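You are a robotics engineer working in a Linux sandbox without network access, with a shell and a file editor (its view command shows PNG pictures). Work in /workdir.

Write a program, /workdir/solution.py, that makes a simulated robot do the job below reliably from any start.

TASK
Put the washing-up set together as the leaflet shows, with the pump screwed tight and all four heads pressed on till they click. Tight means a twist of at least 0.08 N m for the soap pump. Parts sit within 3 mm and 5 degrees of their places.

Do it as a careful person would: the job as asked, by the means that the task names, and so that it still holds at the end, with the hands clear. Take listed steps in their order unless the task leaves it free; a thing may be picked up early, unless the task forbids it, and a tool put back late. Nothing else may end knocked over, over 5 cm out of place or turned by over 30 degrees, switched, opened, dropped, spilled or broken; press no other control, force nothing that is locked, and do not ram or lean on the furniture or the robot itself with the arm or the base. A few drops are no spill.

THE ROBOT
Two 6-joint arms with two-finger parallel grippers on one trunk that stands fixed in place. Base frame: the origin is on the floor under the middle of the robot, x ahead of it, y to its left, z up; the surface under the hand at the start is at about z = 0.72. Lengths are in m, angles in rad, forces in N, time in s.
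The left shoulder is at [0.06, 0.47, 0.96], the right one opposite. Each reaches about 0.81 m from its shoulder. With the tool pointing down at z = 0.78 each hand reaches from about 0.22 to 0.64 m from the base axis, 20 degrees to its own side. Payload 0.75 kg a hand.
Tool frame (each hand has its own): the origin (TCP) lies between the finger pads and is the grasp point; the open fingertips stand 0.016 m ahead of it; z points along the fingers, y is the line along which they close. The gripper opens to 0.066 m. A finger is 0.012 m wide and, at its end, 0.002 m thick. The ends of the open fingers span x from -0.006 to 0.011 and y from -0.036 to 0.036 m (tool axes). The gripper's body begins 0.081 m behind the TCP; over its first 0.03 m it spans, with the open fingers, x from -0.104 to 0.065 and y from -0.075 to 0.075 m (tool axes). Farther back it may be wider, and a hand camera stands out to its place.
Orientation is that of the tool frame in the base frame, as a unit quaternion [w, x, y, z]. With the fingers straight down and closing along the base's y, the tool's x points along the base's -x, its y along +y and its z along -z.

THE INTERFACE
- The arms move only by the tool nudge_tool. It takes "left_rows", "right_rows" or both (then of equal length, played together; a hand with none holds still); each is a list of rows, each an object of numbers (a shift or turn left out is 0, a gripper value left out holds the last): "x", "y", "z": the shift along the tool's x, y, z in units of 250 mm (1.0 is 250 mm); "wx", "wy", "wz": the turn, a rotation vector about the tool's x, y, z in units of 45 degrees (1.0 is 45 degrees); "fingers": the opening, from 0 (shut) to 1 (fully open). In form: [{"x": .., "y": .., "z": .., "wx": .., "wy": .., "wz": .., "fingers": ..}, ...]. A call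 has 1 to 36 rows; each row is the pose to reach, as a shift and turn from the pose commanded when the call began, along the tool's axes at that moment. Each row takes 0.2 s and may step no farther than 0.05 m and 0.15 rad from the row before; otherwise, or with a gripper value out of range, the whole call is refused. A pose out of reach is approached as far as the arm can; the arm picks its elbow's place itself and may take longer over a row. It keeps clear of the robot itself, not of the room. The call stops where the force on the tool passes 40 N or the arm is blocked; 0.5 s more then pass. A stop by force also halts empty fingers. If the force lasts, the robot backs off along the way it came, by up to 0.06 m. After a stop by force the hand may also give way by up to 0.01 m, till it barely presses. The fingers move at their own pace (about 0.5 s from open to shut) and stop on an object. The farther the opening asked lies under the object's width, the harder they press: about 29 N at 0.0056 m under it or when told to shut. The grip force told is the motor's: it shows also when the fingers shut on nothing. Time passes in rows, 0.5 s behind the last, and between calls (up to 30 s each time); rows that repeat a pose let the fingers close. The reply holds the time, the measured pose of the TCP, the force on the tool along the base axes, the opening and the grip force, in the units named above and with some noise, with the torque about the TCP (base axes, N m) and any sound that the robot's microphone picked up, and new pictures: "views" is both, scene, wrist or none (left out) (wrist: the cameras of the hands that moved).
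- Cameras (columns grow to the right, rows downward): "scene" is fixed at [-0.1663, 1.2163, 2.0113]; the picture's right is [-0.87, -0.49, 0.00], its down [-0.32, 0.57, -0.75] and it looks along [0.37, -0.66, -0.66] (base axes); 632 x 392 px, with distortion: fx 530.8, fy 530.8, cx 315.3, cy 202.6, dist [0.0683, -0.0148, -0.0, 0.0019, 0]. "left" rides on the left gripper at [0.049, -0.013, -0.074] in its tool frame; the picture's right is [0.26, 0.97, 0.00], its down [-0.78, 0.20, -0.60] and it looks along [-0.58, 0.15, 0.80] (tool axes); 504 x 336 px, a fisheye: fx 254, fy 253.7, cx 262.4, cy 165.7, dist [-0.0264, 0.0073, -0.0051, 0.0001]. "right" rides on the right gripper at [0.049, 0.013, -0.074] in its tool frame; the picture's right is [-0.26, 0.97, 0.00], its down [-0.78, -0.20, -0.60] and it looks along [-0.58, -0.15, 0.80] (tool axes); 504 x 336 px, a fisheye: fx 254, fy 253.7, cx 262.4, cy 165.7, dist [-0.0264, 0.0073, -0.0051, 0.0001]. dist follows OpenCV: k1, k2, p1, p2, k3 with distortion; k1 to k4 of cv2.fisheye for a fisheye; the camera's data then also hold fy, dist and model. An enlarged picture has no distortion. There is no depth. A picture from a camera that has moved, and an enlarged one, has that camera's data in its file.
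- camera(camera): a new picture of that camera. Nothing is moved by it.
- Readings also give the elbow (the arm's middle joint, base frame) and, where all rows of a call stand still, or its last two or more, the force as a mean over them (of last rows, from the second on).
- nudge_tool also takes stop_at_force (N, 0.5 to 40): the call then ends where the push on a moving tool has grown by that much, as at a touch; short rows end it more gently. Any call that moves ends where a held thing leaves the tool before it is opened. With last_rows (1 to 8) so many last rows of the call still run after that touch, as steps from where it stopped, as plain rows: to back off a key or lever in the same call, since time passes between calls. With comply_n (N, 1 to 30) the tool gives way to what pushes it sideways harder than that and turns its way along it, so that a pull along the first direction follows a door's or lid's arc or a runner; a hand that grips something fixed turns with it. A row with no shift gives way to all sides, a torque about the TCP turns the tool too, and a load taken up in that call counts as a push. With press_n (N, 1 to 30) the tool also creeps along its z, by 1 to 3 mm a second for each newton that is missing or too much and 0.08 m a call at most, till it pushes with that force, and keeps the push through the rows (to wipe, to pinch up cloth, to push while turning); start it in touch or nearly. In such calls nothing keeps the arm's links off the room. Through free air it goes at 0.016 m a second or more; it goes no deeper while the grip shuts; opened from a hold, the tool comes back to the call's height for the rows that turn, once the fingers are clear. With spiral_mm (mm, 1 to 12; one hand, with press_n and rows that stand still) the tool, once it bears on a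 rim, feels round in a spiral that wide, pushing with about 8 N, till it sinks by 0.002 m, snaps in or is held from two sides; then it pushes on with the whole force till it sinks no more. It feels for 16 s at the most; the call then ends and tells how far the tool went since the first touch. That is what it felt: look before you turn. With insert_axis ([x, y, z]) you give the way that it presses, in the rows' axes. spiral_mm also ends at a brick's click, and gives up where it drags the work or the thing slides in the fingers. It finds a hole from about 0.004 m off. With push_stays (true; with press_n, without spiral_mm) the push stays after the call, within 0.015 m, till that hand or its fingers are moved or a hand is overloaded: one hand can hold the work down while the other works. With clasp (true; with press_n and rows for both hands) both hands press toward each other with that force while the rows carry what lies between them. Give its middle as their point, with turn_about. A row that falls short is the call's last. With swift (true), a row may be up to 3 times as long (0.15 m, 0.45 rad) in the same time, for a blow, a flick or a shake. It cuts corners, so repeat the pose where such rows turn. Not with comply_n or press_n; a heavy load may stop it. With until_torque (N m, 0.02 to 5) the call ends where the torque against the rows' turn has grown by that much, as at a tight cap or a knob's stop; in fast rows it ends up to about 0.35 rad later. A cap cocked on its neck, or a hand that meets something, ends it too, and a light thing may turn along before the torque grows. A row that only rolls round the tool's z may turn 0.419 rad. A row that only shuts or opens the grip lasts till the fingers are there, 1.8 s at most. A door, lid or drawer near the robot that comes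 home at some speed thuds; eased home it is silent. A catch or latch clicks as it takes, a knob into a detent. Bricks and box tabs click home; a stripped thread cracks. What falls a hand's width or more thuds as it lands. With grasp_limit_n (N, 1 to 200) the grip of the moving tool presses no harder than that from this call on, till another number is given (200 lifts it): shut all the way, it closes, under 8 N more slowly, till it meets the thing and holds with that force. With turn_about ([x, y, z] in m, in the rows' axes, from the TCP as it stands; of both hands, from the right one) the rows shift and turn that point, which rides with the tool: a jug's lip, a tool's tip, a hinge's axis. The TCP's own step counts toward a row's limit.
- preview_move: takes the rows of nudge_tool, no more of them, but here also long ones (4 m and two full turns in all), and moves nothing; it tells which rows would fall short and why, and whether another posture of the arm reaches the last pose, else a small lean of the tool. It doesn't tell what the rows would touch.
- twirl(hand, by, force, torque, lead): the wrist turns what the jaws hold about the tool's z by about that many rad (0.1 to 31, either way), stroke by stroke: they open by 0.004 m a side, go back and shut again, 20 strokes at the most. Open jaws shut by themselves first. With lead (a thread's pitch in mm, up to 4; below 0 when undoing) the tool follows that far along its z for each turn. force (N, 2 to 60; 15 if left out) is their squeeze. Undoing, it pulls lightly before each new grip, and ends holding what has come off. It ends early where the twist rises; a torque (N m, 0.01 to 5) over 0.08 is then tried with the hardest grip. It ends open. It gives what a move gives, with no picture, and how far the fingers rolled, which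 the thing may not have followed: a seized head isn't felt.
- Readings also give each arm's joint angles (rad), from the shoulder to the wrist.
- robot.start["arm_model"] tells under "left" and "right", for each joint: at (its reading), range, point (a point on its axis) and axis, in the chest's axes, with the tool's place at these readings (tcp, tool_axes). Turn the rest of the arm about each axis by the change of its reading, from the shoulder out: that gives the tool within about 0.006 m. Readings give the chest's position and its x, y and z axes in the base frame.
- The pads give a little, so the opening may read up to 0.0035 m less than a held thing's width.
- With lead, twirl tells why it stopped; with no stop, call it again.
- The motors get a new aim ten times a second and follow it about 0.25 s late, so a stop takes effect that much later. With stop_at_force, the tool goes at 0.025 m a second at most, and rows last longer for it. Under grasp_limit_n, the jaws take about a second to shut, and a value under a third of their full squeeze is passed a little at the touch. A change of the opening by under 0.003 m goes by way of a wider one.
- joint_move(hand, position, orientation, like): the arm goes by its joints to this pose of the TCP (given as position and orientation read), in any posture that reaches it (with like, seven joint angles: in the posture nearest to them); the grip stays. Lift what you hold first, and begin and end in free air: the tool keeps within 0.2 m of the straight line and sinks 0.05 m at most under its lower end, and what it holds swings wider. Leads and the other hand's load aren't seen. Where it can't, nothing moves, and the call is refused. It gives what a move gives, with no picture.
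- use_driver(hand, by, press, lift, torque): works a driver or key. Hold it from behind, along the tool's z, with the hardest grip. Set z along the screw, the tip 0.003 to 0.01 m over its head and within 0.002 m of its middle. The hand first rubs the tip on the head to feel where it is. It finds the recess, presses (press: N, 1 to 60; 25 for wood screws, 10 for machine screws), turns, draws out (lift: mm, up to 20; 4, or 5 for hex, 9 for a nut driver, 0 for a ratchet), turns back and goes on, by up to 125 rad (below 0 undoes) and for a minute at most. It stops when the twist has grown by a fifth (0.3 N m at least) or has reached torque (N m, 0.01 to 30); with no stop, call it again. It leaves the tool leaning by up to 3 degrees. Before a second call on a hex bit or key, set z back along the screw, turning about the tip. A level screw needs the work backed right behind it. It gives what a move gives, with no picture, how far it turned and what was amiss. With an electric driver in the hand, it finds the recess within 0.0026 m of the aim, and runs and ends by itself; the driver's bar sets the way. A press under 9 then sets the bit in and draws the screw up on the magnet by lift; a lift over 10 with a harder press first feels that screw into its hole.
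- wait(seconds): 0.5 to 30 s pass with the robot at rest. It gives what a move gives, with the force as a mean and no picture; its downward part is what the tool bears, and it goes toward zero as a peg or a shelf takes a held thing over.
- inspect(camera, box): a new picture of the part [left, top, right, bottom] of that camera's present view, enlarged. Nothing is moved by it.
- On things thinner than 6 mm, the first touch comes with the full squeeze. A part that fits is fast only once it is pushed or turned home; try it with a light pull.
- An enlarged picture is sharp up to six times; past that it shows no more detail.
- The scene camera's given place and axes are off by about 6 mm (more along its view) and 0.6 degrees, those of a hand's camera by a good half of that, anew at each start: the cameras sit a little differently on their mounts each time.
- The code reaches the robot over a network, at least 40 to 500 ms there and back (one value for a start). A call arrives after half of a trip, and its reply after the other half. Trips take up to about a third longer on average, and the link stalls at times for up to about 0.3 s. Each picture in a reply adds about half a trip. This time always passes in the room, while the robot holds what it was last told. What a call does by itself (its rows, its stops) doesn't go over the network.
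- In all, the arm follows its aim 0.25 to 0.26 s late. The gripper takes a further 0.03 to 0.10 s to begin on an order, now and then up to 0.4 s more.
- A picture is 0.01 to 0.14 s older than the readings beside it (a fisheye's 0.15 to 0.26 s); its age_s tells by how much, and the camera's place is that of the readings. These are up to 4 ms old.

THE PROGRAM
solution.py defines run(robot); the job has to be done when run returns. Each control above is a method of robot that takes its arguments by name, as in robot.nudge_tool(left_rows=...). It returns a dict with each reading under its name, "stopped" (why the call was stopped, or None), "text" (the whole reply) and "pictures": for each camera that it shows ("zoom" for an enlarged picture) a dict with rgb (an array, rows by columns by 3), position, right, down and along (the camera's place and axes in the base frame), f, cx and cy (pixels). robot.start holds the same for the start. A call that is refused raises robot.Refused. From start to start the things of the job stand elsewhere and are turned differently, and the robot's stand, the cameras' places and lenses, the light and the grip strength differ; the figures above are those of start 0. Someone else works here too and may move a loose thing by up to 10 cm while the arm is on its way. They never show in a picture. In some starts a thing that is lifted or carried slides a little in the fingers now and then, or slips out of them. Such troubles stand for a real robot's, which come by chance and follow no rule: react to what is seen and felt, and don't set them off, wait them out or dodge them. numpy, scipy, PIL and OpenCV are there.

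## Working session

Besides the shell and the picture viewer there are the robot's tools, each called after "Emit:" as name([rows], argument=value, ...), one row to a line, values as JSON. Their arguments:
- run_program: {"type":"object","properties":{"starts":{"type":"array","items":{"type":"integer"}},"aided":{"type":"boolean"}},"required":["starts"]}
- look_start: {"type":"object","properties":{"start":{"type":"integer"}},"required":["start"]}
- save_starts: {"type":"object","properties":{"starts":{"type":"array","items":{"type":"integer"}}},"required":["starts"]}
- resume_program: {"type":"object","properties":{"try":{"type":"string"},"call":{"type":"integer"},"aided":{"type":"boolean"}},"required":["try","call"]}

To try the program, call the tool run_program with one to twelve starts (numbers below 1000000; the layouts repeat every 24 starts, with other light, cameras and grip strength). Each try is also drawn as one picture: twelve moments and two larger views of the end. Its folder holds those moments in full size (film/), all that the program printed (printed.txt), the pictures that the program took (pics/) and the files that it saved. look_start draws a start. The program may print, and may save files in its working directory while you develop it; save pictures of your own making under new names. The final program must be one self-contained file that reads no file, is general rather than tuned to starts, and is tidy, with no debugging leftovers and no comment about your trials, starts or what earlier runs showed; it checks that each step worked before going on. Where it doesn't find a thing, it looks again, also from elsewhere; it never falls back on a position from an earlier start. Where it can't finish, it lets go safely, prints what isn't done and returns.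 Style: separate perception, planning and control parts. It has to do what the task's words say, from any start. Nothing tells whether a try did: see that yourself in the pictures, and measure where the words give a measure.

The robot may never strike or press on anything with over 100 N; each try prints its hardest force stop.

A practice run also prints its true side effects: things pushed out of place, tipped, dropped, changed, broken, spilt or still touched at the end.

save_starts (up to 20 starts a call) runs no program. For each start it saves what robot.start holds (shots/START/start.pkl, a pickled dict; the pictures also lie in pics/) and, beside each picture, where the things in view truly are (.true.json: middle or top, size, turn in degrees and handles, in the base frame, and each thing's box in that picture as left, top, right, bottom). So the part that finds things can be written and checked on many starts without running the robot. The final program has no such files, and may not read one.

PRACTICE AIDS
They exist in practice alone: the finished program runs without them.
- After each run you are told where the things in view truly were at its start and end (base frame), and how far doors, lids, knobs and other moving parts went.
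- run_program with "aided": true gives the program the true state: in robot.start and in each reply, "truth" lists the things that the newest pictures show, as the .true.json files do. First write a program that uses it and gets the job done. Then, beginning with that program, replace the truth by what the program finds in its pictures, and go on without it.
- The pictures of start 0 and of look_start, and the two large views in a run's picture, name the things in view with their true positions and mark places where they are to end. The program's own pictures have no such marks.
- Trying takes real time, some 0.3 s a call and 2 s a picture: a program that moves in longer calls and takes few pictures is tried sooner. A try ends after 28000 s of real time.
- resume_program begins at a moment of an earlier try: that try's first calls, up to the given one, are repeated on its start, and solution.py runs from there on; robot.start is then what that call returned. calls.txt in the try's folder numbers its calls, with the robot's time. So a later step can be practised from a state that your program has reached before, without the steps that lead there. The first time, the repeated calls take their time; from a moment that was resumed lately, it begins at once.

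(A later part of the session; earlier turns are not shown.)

```bash
cd /workdir && cat src/m_hands.py src/o_job.py
```

```text
class Hands:
    """Takes hold of parts, passes them from hand to hand and lets go of them."""

    FULL_SQUEEZE = 200

    def __init__(self, world, eyes, motion):
        self.world, self.eyes, self.motion = world, eyes, motion
        self.grasps = {}

    def grasp_of(self, side):
        """The grasp as it is now."""
        return self.grasps[side].at(inverse(self.world.pose(self.world.held[side])) @ self.world.tool(side))

    def reach(self, side, part, grasp, run_up=0.0):
        """Bring the open fingers round a part, and make sure that it is still there."""
        world, motion = self.world, self.motion

        def track():
            home = world.pose(part) @ grasp.hold
            return Track(side, home, -home[:3, 2], PINCH_POINT)

        motion.travel({side: track().at(grasp.back + run_up)}, grasp.opening)
        self._confirm(side, part)
        self.grasps[side] = grasp
        if not (motion.advance(track(), grasp.back - 14 * MM, 30 * MM) and self._enter(track(), grasp.back - 16 * MM)):
            raise Trouble(f"the fingers met something on their way to the {part.name}")
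        world.belief.loosen(part.name, 0.1 * world.jump(part))
        self._confirm(side, part)
        motion.centre(track(), 0, 2.2 * MM, 3)

    def _enter(self, track, start):
        self.motion.centre(track, start, 2 * MM)
        return self.motion.advance(track, 0, 13 * MM) or self.motion.height(track) < 3 * MM

    def _confirm(self, side, part):
        if not self.eyes.look(side, part)[0]:
            raise Trouble(f"the {part.name} is not where it was")

    def close(self, side, part):
        """Shut the fingers; that centres the part between them and turns it square to them."""
        world, grasp = self.world, self.grasps[side]
        self.motion.grip(side, 0)
        if not self.grips(side):
            raise Trouble(f"the fingers did not get hold of the {part.name}")
        at = inverse(world.tool(side)) @ world.pose(part)
        between = at @ grasp.hold @ shift(*PINCH_POINT)
        squared = pose(rot_between(between[:3, 1], (0, 1, 0)), between[:3, 3] * [1, 0, 1]) @ shift(*-between[:3, 3])
        world.put(part, squared @ at, spread(0.3, 0.3), ARMS[side].tool)
        world.held[side] = part
        world.belief.loosen(part.name, 0.1 * world.jump(part))

    def check_hold(self, side):
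        """See how the part sits in the fingers, as it may have slid."""
        world, part = self.world, self.world.held[side]
        world.belief.loosen(part.name, 0.02 * world.jump(part))
        if not self.eyes.look(side, part)[0]:
            raise Trouble(f"the {part.name} is not seen in the hand")

    def grips(self, side):
        """Whether the fingers stand as far apart as their part is wide."""
        grasp = self.grasps[side]
        return max(grasp.width - 8 * MM, 0.9 * MM) < self.world.openings[side] < max(grasp.width + 5 * MM, grasp.opening - 9 * MM)

    def reach_as_planned(self, part, step):
        self.motion.park(OTHER[step.side])
        self.reach(step.side, part, step.grasp.at(inverse(self.world.pose(part)) @ step.at @ step.grasp.hold))

    def pick(self, part, step, lift):
        world, side = self.world, step.side
        racked = part in DIVIDERS and world.pose(part)[2, 2] > 0.9 and part not in world.riders(HOLDER)
        self.reach_as_planned(part, step)
        self.close(side, part)
        if racked:
            self._unrack(side, part)
        self.motion.rise(side, lift)
        self.check_hold(side)

    def _unrack(self, side, part):
        """A divider that leans in its rails jams there and would take the board along: straighten it first."""
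        world, motion = self.world, self.motion
        at, hold, board = world.pose(part), self.grasp_of(side).hold, world.pose(BEECH)
        for lean in (1.5, 0, 3):
            upright = pose(rot_between(at[:3, 2], UP + lean * DEG * board[:3, 0]) @ at[:3, :3], at[:3, 3])
            for height in (1, 6, 13, 22):
                motion.line(side, shift(z=height * MM) @ upright @ hold, 3 * MM)
                motion.learn(side)
            seen = self.eyes.look(side, BEECH, focus=at[:3, 3] + 0.07 * rot_z(np.arange(4) * np.pi / 2)[:, 0])[0]
            if seen and apply(world.pose(BEECH) @ inverse(board), at[:3, 3])[2] - at[2, 3] < 9 * MM:
                return
            world.put(BEECH, board, spread((5, 5, 0.5), (0.2, 0.2, 2)))
        motion.line(side, at @ hold, 3 * MM)
        self.let_go(side)
        raise Trouble(f"the {part.name} sticks in its rails")

    def slide_stand(self, step, goal):
        """The stand is too heavy to lift, so it is drawn over the table by its middle socket."""
        world, motion, side = self.world, self.motion, step.side
        motion.park(OTHER[side])
        self.reach(side, STAND, step.grasp)
        motion.grip(side, 0)
        aim = shift(z=2 * MM) @ world.tool(side)
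        for _ in range(8):
            way = goal - world.pose(STAND)[:2, 3]
            if norm(way) < 10 * MM or not self.grips(side):
                break
            before, aim = world.tool(side), shift(*unit(way) * min(norm(way), 0.06)) @ aim
            motion.line(side, aim, 6 * MM)
            gone = -motion.miss(side, before, PINCH_POINT)
            world.put(STAND, shift(*gone[:2]) @ world.pose(STAND), spread((4, 4, 0.3), (0.2, 0.2, 5)))
            self._confirm(side, STAND)
        self.let_go(side)

    def hand_over(self, giver, step):
        world, part = self.world, self.world.held[giver]
        self.motion.park(step.side)
        self.motion.travel({giver: step.at @ self.grasp_of(giver).hold})
        self.check_hold(giver)
        self.reach(step.side, part, step.grasp, 30 * MM)
        self.close(step.side, part)
        del world.held[giver]
        self.let_go(giver, run_out=30 * MM)
        self.motion.park(giver)
        self.check_hold(step.side)

    def let_go(self, side, run_out=0.0):
        """Open the fingers a little and draw them off the part."""
        world, motion, grasp = self.world, self.motion, self.grasps[side]
        if side in world.held:
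            part = world.held.pop(side)
            if world.belief.nodes[part.name].parent == ARMS[side].tool:
                world.belief.attach(part.name, None)
                world.belief.loosen(part.name, spread(1.5, 2))
        motion.relax(side)
        motion.grip(side, grasp.parting, grasp_limit_n=self.FULL_SQUEEZE)
        del self.grasps[side]
        motion.line(side, world.tool(side) @ shift(z=-grasp.back - run_out), 10 * MM)


# ======================================================================================
# Control: the job
# ======================================================================================

class Job:
    """Works through the leaflet."""

    DETOUR = 2.0
    CENTRED = 1.9 * MM, 3 * DEG         # a part in a roomy seat that is farther off its place is set right
    NEAR = 2.6 * MM, 4 * DEG            # the same in a snug seat
    ASTRAY = 9 * MM, 25 * DEG           # a part that is farther off is not in its seat at all

    def __init__(self, robot):
        self.world = World(robot.start)
        self.eyes, self.motion = Eyes(robot, self.world), Motion(robot, self.world)
        self.scout = Scout(self.world, self.eyes, self.motion)
        self.hands = Hands(self.world, self.eyes, self.motion)
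        self.fitter = Fitter(self.world, self.eyes, self.motion, self.scout, self.hands)
        self.screwer = Screwer(self.world, self.eyes, self.motion, self.hands)
        self.to_do = list(LEAFLET)

    def work(self):
        for part in self.attempt(self.scout.take_stock, tries=3):
            with suppress(Trouble):
                self.attempt(self.scout.locate, part, tries=1)
        self.attempt(self.bring_stand_near)
        for seat in LEAFLET:
            self.complete(seat)
            self.to_do.remove(seat)
            if seat.part in (PUMP_HEAD, BLOCKS["pink"]) or not self.to_do:
                self.review()

    def complete(self, seat):
        self.attempt(self.fit, seat, tries=7, then=self.check_stand)
        if seat.joint == "screw":
            self.attempt(self.tighten, seat, then=self.check_stand)
            seat = next(below for below in LEAFLET if below.part is seat.on)
        if seat.joint == "loose":
            self.attempt(self.set_right, seat, then=self.check_stand)

    def review(self):
        """See to the parts in roomy seats, which later steps may have nudged."""
        for seat in LEAFLET:
            if seat.roomy and seat not in self.to_do:
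                self.world.belief.loosen(seat.part.name, 0.2 * self.world.jump(seat.part))
                self.attempt(self.scout.check, seat)
                self.attempt(self.set_right, seat, then=self.check_stand)

    def attempt(self, action, *arguments, tries=5, then=None):
        """Do something; after each trouble get clear, do what is to be done then, and begin again."""
        for count in range(tries):
            try:
                if count and then:
                    then()
                return action(*arguments)
            except Trouble as trouble:
                print(f"Trouble: {trouble}.")
                self.recover()
                if count == tries - 1:
                    raise

    def recover(self):
        """Get the hands into free air, with whatever they still hold."""
        world, hands = self.world, self.hands
        for side in sorted(hands.grasps, key=lambda s: s in world.held):
            part = world.held.get(side)
            with suppress(Trouble):
                if part and hands.grips(side):
                    points = apply(world.pose(part), part.spots[0])
                    sunk = (Relief(world).layers[Relief.cells(points)][:, 4] - points[:, 2]).max()
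                    self.motion.relax(side)
                    self.motion.rise(side, max(sunk + 20 * MM, 0))
                else:
                    if part:
                        world.forget(part)
                    hands.let_go(side)

    def finish(self):
        """Put down what is still in a hand, and take the hands away."""
        for part in list(self.world.held.values()):
            with suppress(Trouble):
                self.attempt(self.clear_away, part, [self.world.pose(STAND)], tries=1)
        for side in [*ARMS, *ARMS]:
            with suppress(Trouble):
                self.motion.park(side)
        if self.to_do:
            print("Not done: " + ", ".join(f"{seat.part.name} on {seat.on.name}" for seat in self.to_do) + ".")
        else:
            print("The washing-up set is put together.")

    def check_stand(self):
        """See that the stand is still there, and in reach."""
        self.motion.park(*sorted(ARMS, key=lambda side: side in self.world.held))
        if self.world.held:
            self.scout.locate(STAND)
        else:
            self.bring_stand_near()

    def bring_stand_near(self):
        """Slide the stand to where both arms can work on it."""
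        world = self.world
        self.scout.locate(STAND)
        for _ in range(2):
            goal = plan_stand(world)
            if norm(goal - world.pose(STAND)[:2, 3]) < 20 * MM:
                return
            strays = [part for part in LOOSE if part not in world.riders(STAND)]
            for part in in_stands_way(world, goal, strays, 28 * MM):
                self.attempt(self.clear_away, part, stand_way(world, goal))
            step = GraspPlanner(world, STAND, world.pose(STAND), 0, exact=False).drawing(stand_way(world, goal)[-1])
            if not step.side:
                return
            self.hands.slide_stand(step, goal)
            self.scout.locate(STAND)

    def clear_away(self, part, keep_clear):
        if not self.world.holder_of(part):
            self.scout.locate(part)
        self.move_aside(part, *self.plan_aside(part, keep_clear))

    def plan_aside(self, part, keep_clear):
        places = free_places(self.world, part, keep_clear)
        for grasps in (grasps_of, makeshift_grasps_of):
            planner = GraspPlanner(self.world, part, places, 30 * MM, False, grasps)
            step = planner.picking(may_pass=False)
            if step.side:
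                break
        return planner, step

    def move_aside(self, part, planner, step):
        if not self.world.holder_of(part):
            if not step.side:
                raise Trouble(f"the {part.name} cannot be gripped where it lies")
            self.hands.pick(part, step, planner.LIFT)
        side = self.world.holder_of(part)
        step = planner.placing(side, self.hands.grasp_of(side))
        if not step.side:
            raise Trouble(f"there is no place to put the {part.name}")
        self.fitter.set_down(step.side, step.at)

    def fetch(self, seat):
        """Take the part up; one that lies awkwardly is first put in a better spot."""
        world, part = self.world, seat.part
        for detours in range(3):
            self.scout.locate(part)
            step = GraspPlanner(world, part, world.seated_pose(seat), seat.hover).picking()
            if step.cost > self.DETOUR + 1.5 + 2 * detours:
                planner, aside = self.plan_aside(part, [world.pose(STAND)])
                if aside.cost + self.DETOUR <= step.cost:
                    self.move_aside(part, planner, aside)
                    continue
            return self.hands.pick(part, step, GraspPlanner.LIFT)
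        raise Trouble(f"there is no good grip for the {part.name}")

    def fit(self, seat):
        """Get a part into its seat, from wherever it is by now."""
        world = self.world
        if not world.in_seat(seat):
            if not world.holder_of(seat.part):
                self.fetch(seat)
            step = self.make_ready(seat)
            self.fitter.insert(step.side, seat, step.at)
        self.verify(seat)

    def make_ready(self, seat):
        """Plan how the held part goes in, and pass it to the other hand if that is better."""
        world, hands, side = self.world, self.hands, self.world.holder_of(seat.part)
        planner = GraspPlanner(world, seat.part, world.seated_pose(seat), seat.hover)
        step = Step()
        if self.eyes.look(side, seat.part)[0]:
            step = planner.placing(side, hands.grasp_of(side))
            passing = planner.passing(side, hands.grasp_of(side), step.cost)
            if passing.side:
                hands.hand_over(side, passing)
                step = planner.placing(passing.side, hands.grasp_of(passing.side))
        if not step.side:
            self.clear_away(seat.part, [world.pose(STAND)])
            raise Trouble(f"the {seat.part.name} could not be fitted as it was held")
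        return step

    def verify(self, seat):
        """Make sure that a part is in its seat, from where the cameras are or else from new viewpoints."""
        world, focus = self.world, self.scout.joint_of(seat)
        seen = sum(self.eyes.look(side, seat.on, seat.part, focus=focus)[1] for side in ARMS)
        if seen < 2:
            seen = self.scout.check(seat)
        astray = np.any(np.subtract(world.misfit(seat), (seat.proud * MM, 0)) > self.ASTRAY)
        if (astray or not seen) and seat.joint != "click":
            world.belief.attach(seat.part.name, None)
            raise Trouble(f"the {seat.part.name} is not in its place")

    def tighten(self, seat):
        if not self.world.in_seat(seat):
            self.fit(seat)
        step = self.screwer.plan()
        if not step.side:
            raise Trouble("the pump cannot be reached from above")
        self.screwer.screw(seat, step)
        self.scout.watch(step.side, seat)
        if self.world.misfit(seat)[0] > 4 * MM:
            raise Trouble("the pump is tight before it is all the way down")

    def set_right(self, seat):
        """Take hold of a part that sits askew in its seat, and centre it."""
        world = self.world
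        if not world.in_seat(seat):
            self.fit(seat)
        for _ in range(5):
            if np.all(np.less(world.misfit(seat), self.CENTRED if seat.roomy else self.NEAR)):
                return
            step = GraspPlanner(world, seat.part, world.pose(seat.part), 0).picking(0, may_pass=False)
            if not step.side:
                break
            self.hands.pick(seat.part, step, 0)
            self.fitter.adjust(step.side, seat)
            self.verify(seat)
        distance, angle = world.misfit(seat)
        print(f"The {seat.part.name} sits {distance / MM:.1f} mm and {angle / DEG:.1f} degrees from its place.")


def run(robot):
    job = Job(robot)
    try:
        job.work()
    except Trouble as trouble:
        print(f"Giving up: {trouble}.")
    finally:
        job.finish()
```

```bash
cd /workdir && cat src/k_motion.py src/l_scout.py
```

```text
# ======================================================================================
# Control: moving the arms
# ======================================================================================

class Trouble(Exception):
    """A step did not go as planned."""


class NoWay(Trouble):
    """There is no free way to a pose; nothing has been touched."""


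class Servo:
    """Turns wanted joint angles into aims. A soft joint sags, and friction holds it back."""

    FRICTION = np.array([0.06, 0.55, 0.3, 0.06, 0.13, 0.1]) * DEG
    LEANING_FRICTION = np.array([0, 0.33, 0, 0, 0, 0]) * DEG       # more, as the upper arm leans out
    REVERSAL_GAIN = 6

    def __init__(self, joints):
        self.sag = np.array([0.1, -0.4, 0.0, -0.3, -0.2, 0.1]) * DEG
        self.restart(joints)

    def restart(self, joints):
        """The robot has set its aim to where the arm is."""
        self.wanted = self.aim = joints
        self.lead, self.push = np.zeros((2, 6))

    def aim_for(self, joints):
        friction = self.FRICTION + self.LEANING_FRICTION * np.sin(joints[1])
        self.lead = np.clip(self.lead + self.REVERSAL_GAIN * (joints - self.wanted), -friction, friction)
        self.wanted = joints
        return joints + self.sag + self.lead + self.push

    def learn(self, joints, share):
        """The present aim has brought the joints here; this share of the miss is put down to sag."""
        self.sag = np.clip(self.sag + share * wrap(self.wanted - joints), -4 * DEG, 4 * DEG)
        self.wanted = joints


@dataclass
class Track:
    """A straight way on which a tool comes in to a pose."""
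    side: str
    home: np.ndarray
    axis: np.ndarray        # points back along the way
    point: np.ndarray       # what has to keep to the way, in the tool frame

    def at(self, height):
        return shift(*self.axis * height) @ self.home


class Motion:
    """Moves the tools to true poses."""

    ROWS = 36
    CAUGHT = 4.5 * MM       # a tool that lags this much has met something

    def __init__(self, robot, world):
        self.robot, self.world = robot, world
        self.reply, self.clicks = robot.start, 0
        self.servos = {side: Servo(world.joints[side]) for side in ARMS}

    def _call(self, rows, options):
        try:
            self.reply = self.robot.nudge_tool(**options, **{f"{side}_rows": rows[side] for side in rows})
        except self.robot.Refused as refusal:
            for side in rows:
                self.relax(side)
            raise Trouble(f"a move was refused: {refusal}") from refusal
        self.world.read(self.reply)
        self.clicks += bool(re.search(r"heard:.*(snap|click)", self.reply["text"]))

    def _aims(self, side, path):
        """Aims for a path of joint angles, with steps that are too long for a row divided."""
        servo = self.servos[side]
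        aims = [servo.aim]
        for joints in path:
            aim = servo.aim_for(joints)
            step = twist_between(*ARMS[side].forward([aims[-1], aim]))
            aims.extend(np.linspace(aims[-1], aim, int(max(norm(step[:3]) / 0.048, norm(step[3:]) / 0.145)) + 2)[1:])
        return aims[1:]

    def _rows(self, side, aims, opening):
        arm, rows = ARMS[side], []
        for step in inverse(arm.forward(self.servos[side].aim)) @ arm.forward(aims):
            values = np.r_[step[:3, 3] / 0.25, rot_vector(step[:3, :3]) / (45 * DEG)]
            rows.append(dict(zip(("x", "y", "z", "wx", "wy", "wz"), values.tolist())))
            if opening is not None:
                rows[-1]["fingers"] = float(np.clip(opening / FULL_OPENING, 0, 1))
        return rows

    def play(self, paths, opening=None, **options):
        """Send each arm along its path of joint angles."""
        paths = {side: self._aims(side, path) for side, path in paths.items()}
        count = max(len(path) for path in paths.values())
        for first in range(0, count, self.ROWS):
            rows = range(first, min(first + self.ROWS, count))
            aims = {side: [path[min(k, len(path) - 1)] for k in rows] for side, path in paths.items()}
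            self._call({side: self._rows(side, aims[side], opening) for side in aims}, options)
            cut_short = self.reply["stopped"]
            for side, servo in ((side, self.servos[side]) for side in aims):
                servo.aim = aims[side][-1]
                if self.reply["stopped"] or f"{side} hand out of reach" in self.reply["text"]:
                    servo.restart(self.world.joints[side])
                    cut_short = cut_short or "out of reach"
            if cut_short:
                raise (Trouble if self.reply["stopped"] else NoWay)(f"a move ended early: {cut_short}")

    def travel(self, goals, opening=None):
        """Bring tools to their goals through free air."""
        relief = Relief(self.world)
        paths = {side: plan_route(self.world, relief, side, goal, len(goals) == 1) for side, goal in goals.items()}
        if any(path is None for path in paths.values()):
            raise NoWay("an arm has no free way to where it should go")
        self.play({side: [*path, path[-1]] for side, path in paths.items()}, opening)
        for side in goals:
            self.learn(side)

    def park(self, *sides):
        for side in sides:
            arm = ARMS[side]
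            if np.abs(self.world.joints[side] - arm.PARKED).max() > 0.1:
                self.travel({side: self.world.tool_at(side, arm.PARKED)})

    def learn(self, side, apart_from=np.zeros(3), point=np.zeros(3), share=1.0):
        """Put the tool's miss down to sag, apart from a point's miss along a direction."""
        world, servo = self.world, self.servos[side]
        tool = world.tool(side)
        miss = apply(world.tool_at(side, servo.wanted), point) - apply(tool, point)
        servo.learn(world.joints_for(side, shift(*apart_from * (miss @ apart_from)) @ tool), share)

    def line(self, side, goal, pace=15 * MM, opening=None, **options):
        """Move a tool straight to a pose, by at most pace in each row."""
        start = self.world.tool_at(side, self.servos[side].wanted)
        way = twist_between(start, goal)
        count = int(max(norm(way[:3]) / pace, norm(way[3:]) / 0.1)) + 1
        tools = np.array([moved(start, way * k / count) for k in range(1, count + 1)])
        self.play({side: self.world.joints_for(side, tools)}, opening, **options)

    def rise(self, side, height):
        """Go straight up, in stages, as the arm sags by an unknown amount when it takes up a load."""
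        start = self.world.tool(side)
        for stage in np.linspace(0, height, 2 + int(height / 0.03))[1:]:
            self.line(side, shift(z=stage) @ start, 7 * MM)
            self.learn(side)

    def grip(self, side, opening, rows=3, **options):
        self.play({side: [self.servos[side].wanted] * rows}, opening, **options)

    def swing(self, side, joints):
        """Move the joints straight to these angles, and rest there for a steady reading."""
        self.play({side: [*joint_path(side, [self.servos[side].wanted, joints]), joints, joints]})

    def relax(self, side):
        """Let the next aim press no way."""
        servo = self.servos[side]
        servo.wanted, (servo.lead, servo.push) = self.world.joints[side], np.zeros((2, 6))

    def miss(self, side, goal, point):
        """The way from a point that rides with the tool to where the goal pose has it."""
        return apply(goal, point) - apply(self.world.tool(side), point)

    def height(self, track):
        return -self.miss(track.side, track.home, track.point) @ track.axis

    def centre(self, track, lowest, within, rounds=8):
        """In free air, correct the tool till it is close to the track. Each small move misses a little by chance."""
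        for _ in range(rounds):
            height = self.height(track)
            turn = norm(twist_between(self.world.tool(track.side), track.home)[3:])
            if norm(self.miss(track.side, track.at(height), track.point)) < within and turn < max(within / 0.06, 1 * DEG):
                return
            self.line(track.side, track.at(np.clip(height - 0.3 * MM, lowest, lowest + 1.5 * MM)))
            self.learn(track.side, share=0.35)

    def advance(self, track, to, step):
        """Go along the track to a height; False if the tool comes to rest on something before."""
        height = asked = self.height(track)
        while height > to + 1 * MM:
            way, before = min(step if height == asked else 2.5 * MM, max(height - to, 2 * MM)), height
            stalled, asked = height > asked, asked - way
            self.line(track.side, track.at(asked), 6 * MM)
            height = self.height(track)
            if before - height > 0.7 * way:
                asked = height
                self.learn(track.side)
            else:
                self.learn(track.side, track.axis, track.point)
            stuck = stalled and before - height < 0.35 * way and height - asked > self.CAUGHT
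            if stuck or self.reply[f"{track.side}_wrist_force"][2] > 15:
                return False
        return True


# ======================================================================================
# Control: looking, grasping and fitting
# ======================================================================================

class Scout:
    """Moves the cameras about, to find things and to measure where they are."""

    CALIBRATION_VIEWS = ((0, 15, 0, 0.3), (40, 45, 0, 0.26), (0, 20, 75, 0.24),       # heading, pitch, roll, distance
                         (0, 55, 0, 0.25), (0, 20, -75, 0.24), (-40, 45, 0, 0.26))

    def __init__(self, world, eyes, motion):
        self.world, self.eyes, self.motion = world, eyes, motion

    def take_stock(self):
        """Find the stand, learn the arms' errors from it, and then find all the rest."""
        world, views = self.world, self.survey()
        at, score = max((Finder(world, [view for view in views if view.side == side]).find(STAND, most_views=1)
                         for side in ARMS), key=lambda found: found[1])
        if score < Finder.LIKELY:
            raise Trouble("the stand was not found")
        world.put(STAND, pose(rot_z(yaw_of(at)), (*at[:2, 3], TABLE)), spread((25, 25, 0.1), (0.02, 0.02, 5)))
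        self.motion.park(*ARMS)
        for side in ARMS:
            self._calibrate(side)
        for view in views:
            self.eyes.revise(view)
        finder, doubtful = Finder(world, views), []
        for board in (WALNUT, BEECH):
            world.put(board, finder.find_board(board)[0], spread(3, 1))
        for part in LOOSE:
            at, score = finder.find(part)
            if score > Finder.POSSIBLE:
                world.put(part, at, spread(4, 4))
            if score < Finder.LIKELY:
                doubtful.append(part)
        return doubtful

    def survey(self):
        views = []
        for goals in zip(survey_poses(self.world, "left"), survey_poses(self.world, "right")[::-1]):
            self.motion.travel(dict(zip(ARMS, goals)), FULL_OPENING)
            views += [self.eyes.shoot(side, Eyes.WIDE) for side in ARMS]
        return views

    def _calibrate(self, side):
        world, seen = self.world, 0
        for k, (heading, pitch, roll, distance) in enumerate(self.CALIBRATION_VIEWS):
            points = apply(world.pose(STAND), STAND.spots[0][::20])
            wanted = sight_line(heading_from(side, points.mean(axis=0)) + heading * DEG, pitch * DEG)
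            tool = plan_view(world, Relief(world, lowest=CRUISING - 25 * MM), side, points, [], distance,
                             lambda sights, rolls: -3 * angle_between(sights, wanted) - np.abs(rolls - roll * DEG))
            if self._go(side, tool):
                if k < 2:
                    self.eyes.look_at_fingers(side)
                seen += self.eyes.look(side, STAND)[0]
        self.motion.park(side)
        if seen < 3:
            raise Trouble(f"the {side} camera does not make out the stand")

    def circle(self, side, points, distance, pitch, ignoring, other_tools=()):
        """Move a camera to see the points from one direction after another."""
        world, target, earlier = self.world, points.mean(axis=0), []
        outward = heading_from(side, target)
        first = np.sign(wrap(outward - heading_from(side, world.tool(side)[:3, 3]))) or 1
        blockers = world.shapes(ignoring) + ARMS[OTHER[side]].hand_shapes(world.tool(OTHER[side]), world.openings[OTHER[side]])
        for turn in (50, -50, 0, 90):
            wanted = sight_line(outward + first * turn * DEG, pitch)

            def liking(sights, rolls):
                apart = sum(np.minimum(angle_between(sights, sight), 1.1) for sight in earlier)
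                return apart - 0.8 * angle_between(sights, wanted) - 0.1 * np.abs(rolls)

            tool = plan_view(world, Relief(world), side, points, blockers, distance, liking, other_tools)
            if self._go(side, tool):
                earlier.append(target - world.belief.pose(ARMS[side].camera)[:3, 3])
                yield

    def _go(self, side, tool):
        """Bring a camera to a viewpoint, if there is one and a way to it."""
        if tool is None:
            return False
        try:
            self.motion.travel({side: tool}, FULL_OPENING)
        except NoWay:
            return False
        return True

    def free_side(self, place):
        """The empty hand that is nearest to a place; an idle other hand gets out of its way."""
        side = min(set(ARMS) - set(self.world.held), key=lambda s: norm((place - ARMS[s].shoulder)[:2]))
        if not self.world.held:
            self.motion.park(OTHER[side])
        return side

    def locate(self, part):
        """Measure from close by how a part lies on the table; search for it if it is not where it was."""
        world = self.world
        if part in world.known and self._measure(part):
            return
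        for search in (self._search_nearby, self._search_everywhere):
            world.known.discard(part)
            at, score = search(part)
            if score > Finder.POSSIBLE:
                world.put(part, at, spread(4, 4))
                if self._measure(part):
                    return
        world.known.discard(part)
        raise Trouble(f"the {part.name} was not found")

    def _measure(self, part):
        world, eyes = self.world, self.eyes
        points, side = apply(world.pose(part), part.spots[0][::16]), self.free_side(world.middle(part))
        stops = self.circle(side, points, 0.14 + 1.3 * part.shape.radius, 35 * DEG, [part])
        views = [eyes.shoot(side, eyes.box_around(side, points, 30 * MM)) for _ in itertools.islice(stops, 2)]
        at, score = Finder(world, views).find(part, apply(world.pose(part), part.mark), 40 * MM)
        if score < Finder.POSSIBLE:
            return False
        if part is STAND:
            world.put(STAND, pose(rot_z(yaw_of(at)), (*at[:2, 3], TABLE)), spread((4, 4, 0.1), (0.02, 0.02, 2)))
        else:
            world.put(part, inverse(views[-1].pose) @ at, spread(1.5, 2), "picture")
            world.belief.attach(part.name, None)
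        return eyes.track(views[-1], part) + score > part.clarity + 0.45

    def _search_nearby(self, part):
        world = self.world
        if part.name not in world.belief.nodes:
            return None, 0.0
        near = np.r_[world.middle(part)[:2], TABLE + 20 * MM]
        side, points = self.free_side(near), near + 0.08 * rot_z(np.arange(8) * np.pi / 4)[:, 0]
        views = [self.eyes.shoot(side, Eyes.WIDE) for _ in self.circle(side, points, 0.33, 25 * DEG, [part])]
        return Finder(world, views).find(part, near, 0.2)

    def _search_everywhere(self, part):
        if self.world.held:
            return None, 0.0
        self.motion.park(*ARMS)
        return Finder(self.world, self.survey()).find(part)

    def joint_of(self, seat):
        """Points on a part and on what it goes on, about where the two meet."""
        world = self.world
        mouth = apply(world.seated_pose(seat), UP * seat.ledges[0] * MM)
        points = np.vstack([apply(world.pose(part), part.spots[0][::8]) for part in (seat.on, seat.part)])
        return points[norm(points - mouth, axis=1) < 90 * MM]

    def watch(self, side, seat, other_tools=()):
        """Measure a part against what it goes on, from two directions; tells how often each was seen."""
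        points, seen = self.joint_of(seat), np.zeros(2, int)
        for _ in self.circle(side, points, 0.22, 55 * DEG, [seat.on, seat.part], other_tools):
            seen += self.eyes.look(side, seat.on, seat.part, focus=points)
            if seen.min() == 2:
                break
        return seen

    def check(self, seat):
        """Have a free hand look at a part in its seat; tells how often it was seen."""
        return self.watch(self.free_side(self.world.middle(seat.part)), seat)[1]
```

```bash
cd /workdir && cat src/n_fitting.py
```

```text
class Fitter:
    """Lowers held parts into their seats, feeling by the arm's lag whether they catch."""

    FEELING = ((0, 0), (0, 0), (1, 0), (-1, 0), (0, 1), (0, -1))

    def __init__(self, world, eyes, motion, scout, hands):
        self.world, self.eyes, self.motion, self.scout, self.hands = world, eyes, motion, scout, hands

    def track(self, side, goal, end=0.0):
        part = self.world.held[side]
        hold = self.hands.grasp_of(side).hold
        return Track(side, part.nearest_like(goal, self.world.pose(part)) @ hold, goal[:3, 2], apply(inverse(hold), UP * end))

    def set_down(self, side, at):
        """Put the held part on the table; by touch alone if it is not clear how it sits in the fingers."""
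        part = self.world.held[side]
        height = 30 * MM if self.eyes.look(side, part)[0] else 80 * MM
        self.motion.travel({side: shift(z=height) @ at @ self.hands.grasp_of(side).hold})
        step = 10 * MM if self.eyes.look(side, part)[0] else 4 * MM
        track = replace(self.track(side, at), axis=UP)
        if self.motion.advance(track, 5 * MM, step):
            self.motion.advance(track, -40 * MM, 3 * MM)
        self.hands.let_go(side)

    def insert(self, side, seat, at):
        """Bring the held part over its seat and put it in."""
        self.motion.park(OTHER[side])
        self.motion.travel({side: shift(z=seat.hover) @ at @ self.hands.grasp_of(side).hold})
        self._sight(side, seat)
        clicks = self.motion.clicks
        for ledge in seat.ledges:
            self._pass_ledge(side, seat, ledge)
        if seat.joint == "click":
            self._press(side, seat, clicks)
        else:
            self._bed(side, seat)

    def adjust(self, side, seat):
        """Centre a part that has been gripped in its seat."""
        self.motion.line(side, self.track(side, self.world.seated_pose(seat)).at(3 * MM))
        self.motion.learn(side)
        self._sight(side, seat)
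        self._bed(side, seat)

    def _sight(self, side, seat):
        """Let the other hand's camera measure the held part against its seat, and stay there to watch."""
        world = self.world
        self.hands.check_hold(side)
        for part in (seat.on, seat.part):
            world.belief.loosen(part.name, 0.1 * world.jump(part))
        home = self.track(side, world.seated_pose(seat)).home
        seen = self.scout.watch(OTHER[side], seat, [home, home @ shift(z=-self.hands.grasps[side].back)])
        if seen.min() < 1:
            raise Trouble(f"the {(seat.on, seat.part)[seen.argmin()].name} is not seen where it should be")

    def _look_again(self, side, seat):
        self.hands.check_hold(side)
        self.eyes.look(OTHER[side], seat.on, seat.part, focus=self.scout.joint_of(seat))

    def _pass_ledge(self, side, seat, ledge):
        motion = self.motion
        for offset in self.FEELING:
            goal = self.world.seated_pose(seat) @ shift(*np.multiply(offset, seat.play * MM))
            track = self.track(side, goal, (seat.ledges[0] - ledge) * MM)
            motion.advance(track, (ledge + 5) * MM, 12 * MM)
            motion.centre(track, (ledge + 3) * MM, (0.6 + 0.3 * seat.play) * MM)
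            if motion.advance(track, (ledge - 4) * MM, 3 * MM) or motion.height(track) < (ledge - 2.5) * MM:
                return
            motion.relax(side)
            motion.rise(side, 10 * MM)
            self._look_again(side, seat)
        raise Trouble(f"the {seat.part.name} does not go in")

    def _bed(self, side, seat):
        """Lower a part that has entered its seat the rest of the way, centre it there and let go."""
        world, motion, rest = self.world, self.motion, seat.proud * MM
        end = COLLAR_EDGE if seat.joint == "screw" else 0.0
        motion.advance(self.track(side, world.seated_pose(seat), end), rest + 8 * MM, 12 * MM)
        self._look_again(side, seat)
        track = self.track(side, world.seated_pose(seat), end)
        if seat.roomy:
            motion.advance(track, 4 * MM, 4 * MM)
            motion.centre(track, 2.5 * MM, 0.7 * MM, 14)
        else:
            motion.centre(track, rest + 5 * MM, 1 * MM, 4 * (seat.play > 1))
            motion.advance(track, rest + 0.3 * MM, 3 * MM)
        if motion.height(track) > rest + (7 if seat.roomy else 3.5) * MM:
            raise Trouble(f"the {seat.part.name} does not go all the way down")
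        world.settle(seat, rest)
        self.hands.let_go(side)

    def _press(self, side, seat, clicks):
        """Push harder and harder till a click is heard."""
        world, motion, arm, servo = self.world, self.motion, ARMS[side], self.motion.servos[side]
        track = self.track(side, world.seated_pose(seat))
        motion.advance(track, 0, 3 * MM)
        for force in (4, 8, 12, 16, 20, 24):
            if motion.clicks == clicks:
                servo.push = arm.jacobian(world.joints[side], track.point).T @ (-force * track.axis) / arm.STIFFNESS
                motion.play({side: [servo.wanted] * 2})
        motion.relax(side)
        if motion.clicks == clicks:
            raise Trouble(f"the {seat.part.name} does not click")
        world.settle(seat)
        self.hands.let_go(side)


class Screwer:
    """Screws the pump on by its collar, from straight above, in strokes of the wrist."""

    GRASP = Grasp(shift(z=COLLAR_EDGE + 21.5 * MM) @ pose(rot_y(np.pi)), 31 * MM, 50 * MM, 0, True)
    LEAD = 3 * MM / (2 * np.pi)
    FIRST_ROLL, STROKE = -2.6, 5.3
    SNUG, TIGHT = 0.08, 0.19            # N m beyond the wrist's own friction
    SQUEEZES = (20, 20, 20, 22, 25, 29, 29, 29)

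    def __init__(self, world, eyes, motion, hands):
        self.world, self.eyes, self.motion, self.hands = world, eyes, motion, hands

    def plan(self):
        return GraspPlanner(self.world, PUMP, self.world.pose(PUMP), 0, grasps=lambda _: [self.GRASP]).picking(0, False)

    def screw(self, seat, step):
        world, side = self.world, step.side
        self.hands.reach_as_planned(PUMP, step)
        for squeeze in self.SQUEEZES:
            self._wind_back(side)
            turned, tight = self._stroke(side, squeeze)
            self.motion.relax(side)
            self.motion.grip(side, self.GRASP.opening)
            height = (world.pose(PUMP) - world.seated_pose(seat))[2, 3] - self.LEAD * turned
            world.belief.loosen(DISPENSER.name, spread((1.5, 1.5, 0), (0, 0, 6)))
            world.settle(seat, max(height, 0))
            if tight:
                return self.hands.let_go(side)
        raise Trouble("the pump does not get tight")

    def _joints(self, side, height, roll):
        """The joints with the tool so much higher, and the wrist at this angle."""
        joints = self.world.joints_for(side, shift(z=height) @ self.world.tool(side))
        return np.r_[joints[:5], roll * ARMS[side].sign]

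    def _wind_back(self, side):
        world, motion = self.world, self.motion
        motion.rise(side, 10 * MM)
        motion.swing(side, self._joints(side, 0, self.FIRST_ROLL - 0.12))
        motion.learn(side)
        if not all(self.eyes.look(side, DISPENSER, PUMP)):
            raise Trouble("the pump is not on the dispenser")
        tool = world.tool(side)
        home = pose(rot_between(tool[:3, 2], -UP) @ tool[:3, :3], (world.pose(PUMP) @ self.GRASP.hold)[:3, 3])
        track = Track(side, home, UP, PINCH_POINT * UP)
        motion.centre(track, 4 * MM, 1 * MM, 3)
        motion.advance(track, 0.5 * MM, 5 * MM)
        motion.relax(side)

    def _stroke(self, side, squeeze):
        """Grip and turn as far as the wrist goes, slowly once the pump is snug; tells how far, and if it is tight."""
        motion = self.motion
        first, last = (self._joints(side, -self.LEAD * turn, self.FIRST_ROLL + turn) for turn in (0, self.STROKE))
        motion.swing(side, first)
        idle, start = motion.reply[f"{side}_moment"][2], self.world.tool(side)
        motion.grip(side, 0, 6, grasp_limit_n=squeeze)
        if not self.hands.grips(side):
            raise Trouble("the fingers did not get hold of the pump")
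        turned = twist = drift = 0.0
        while turned < self.STROKE and twist < self.TIGHT and drift < 4.5 * MM:
            turned = min(turned + (0.08 if twist > self.SNUG or turned < 0.2 else 0.32), self.STROKE)
            motion.swing(side, first + (last - first) * turned / self.STROKE)
            twist = motion.reply[f"{side}_moment"][2] - idle
            drift = norm(motion.miss(side, start, PINCH_POINT * UP)[:2])
        return turned, twist >= self.TIGHT
```

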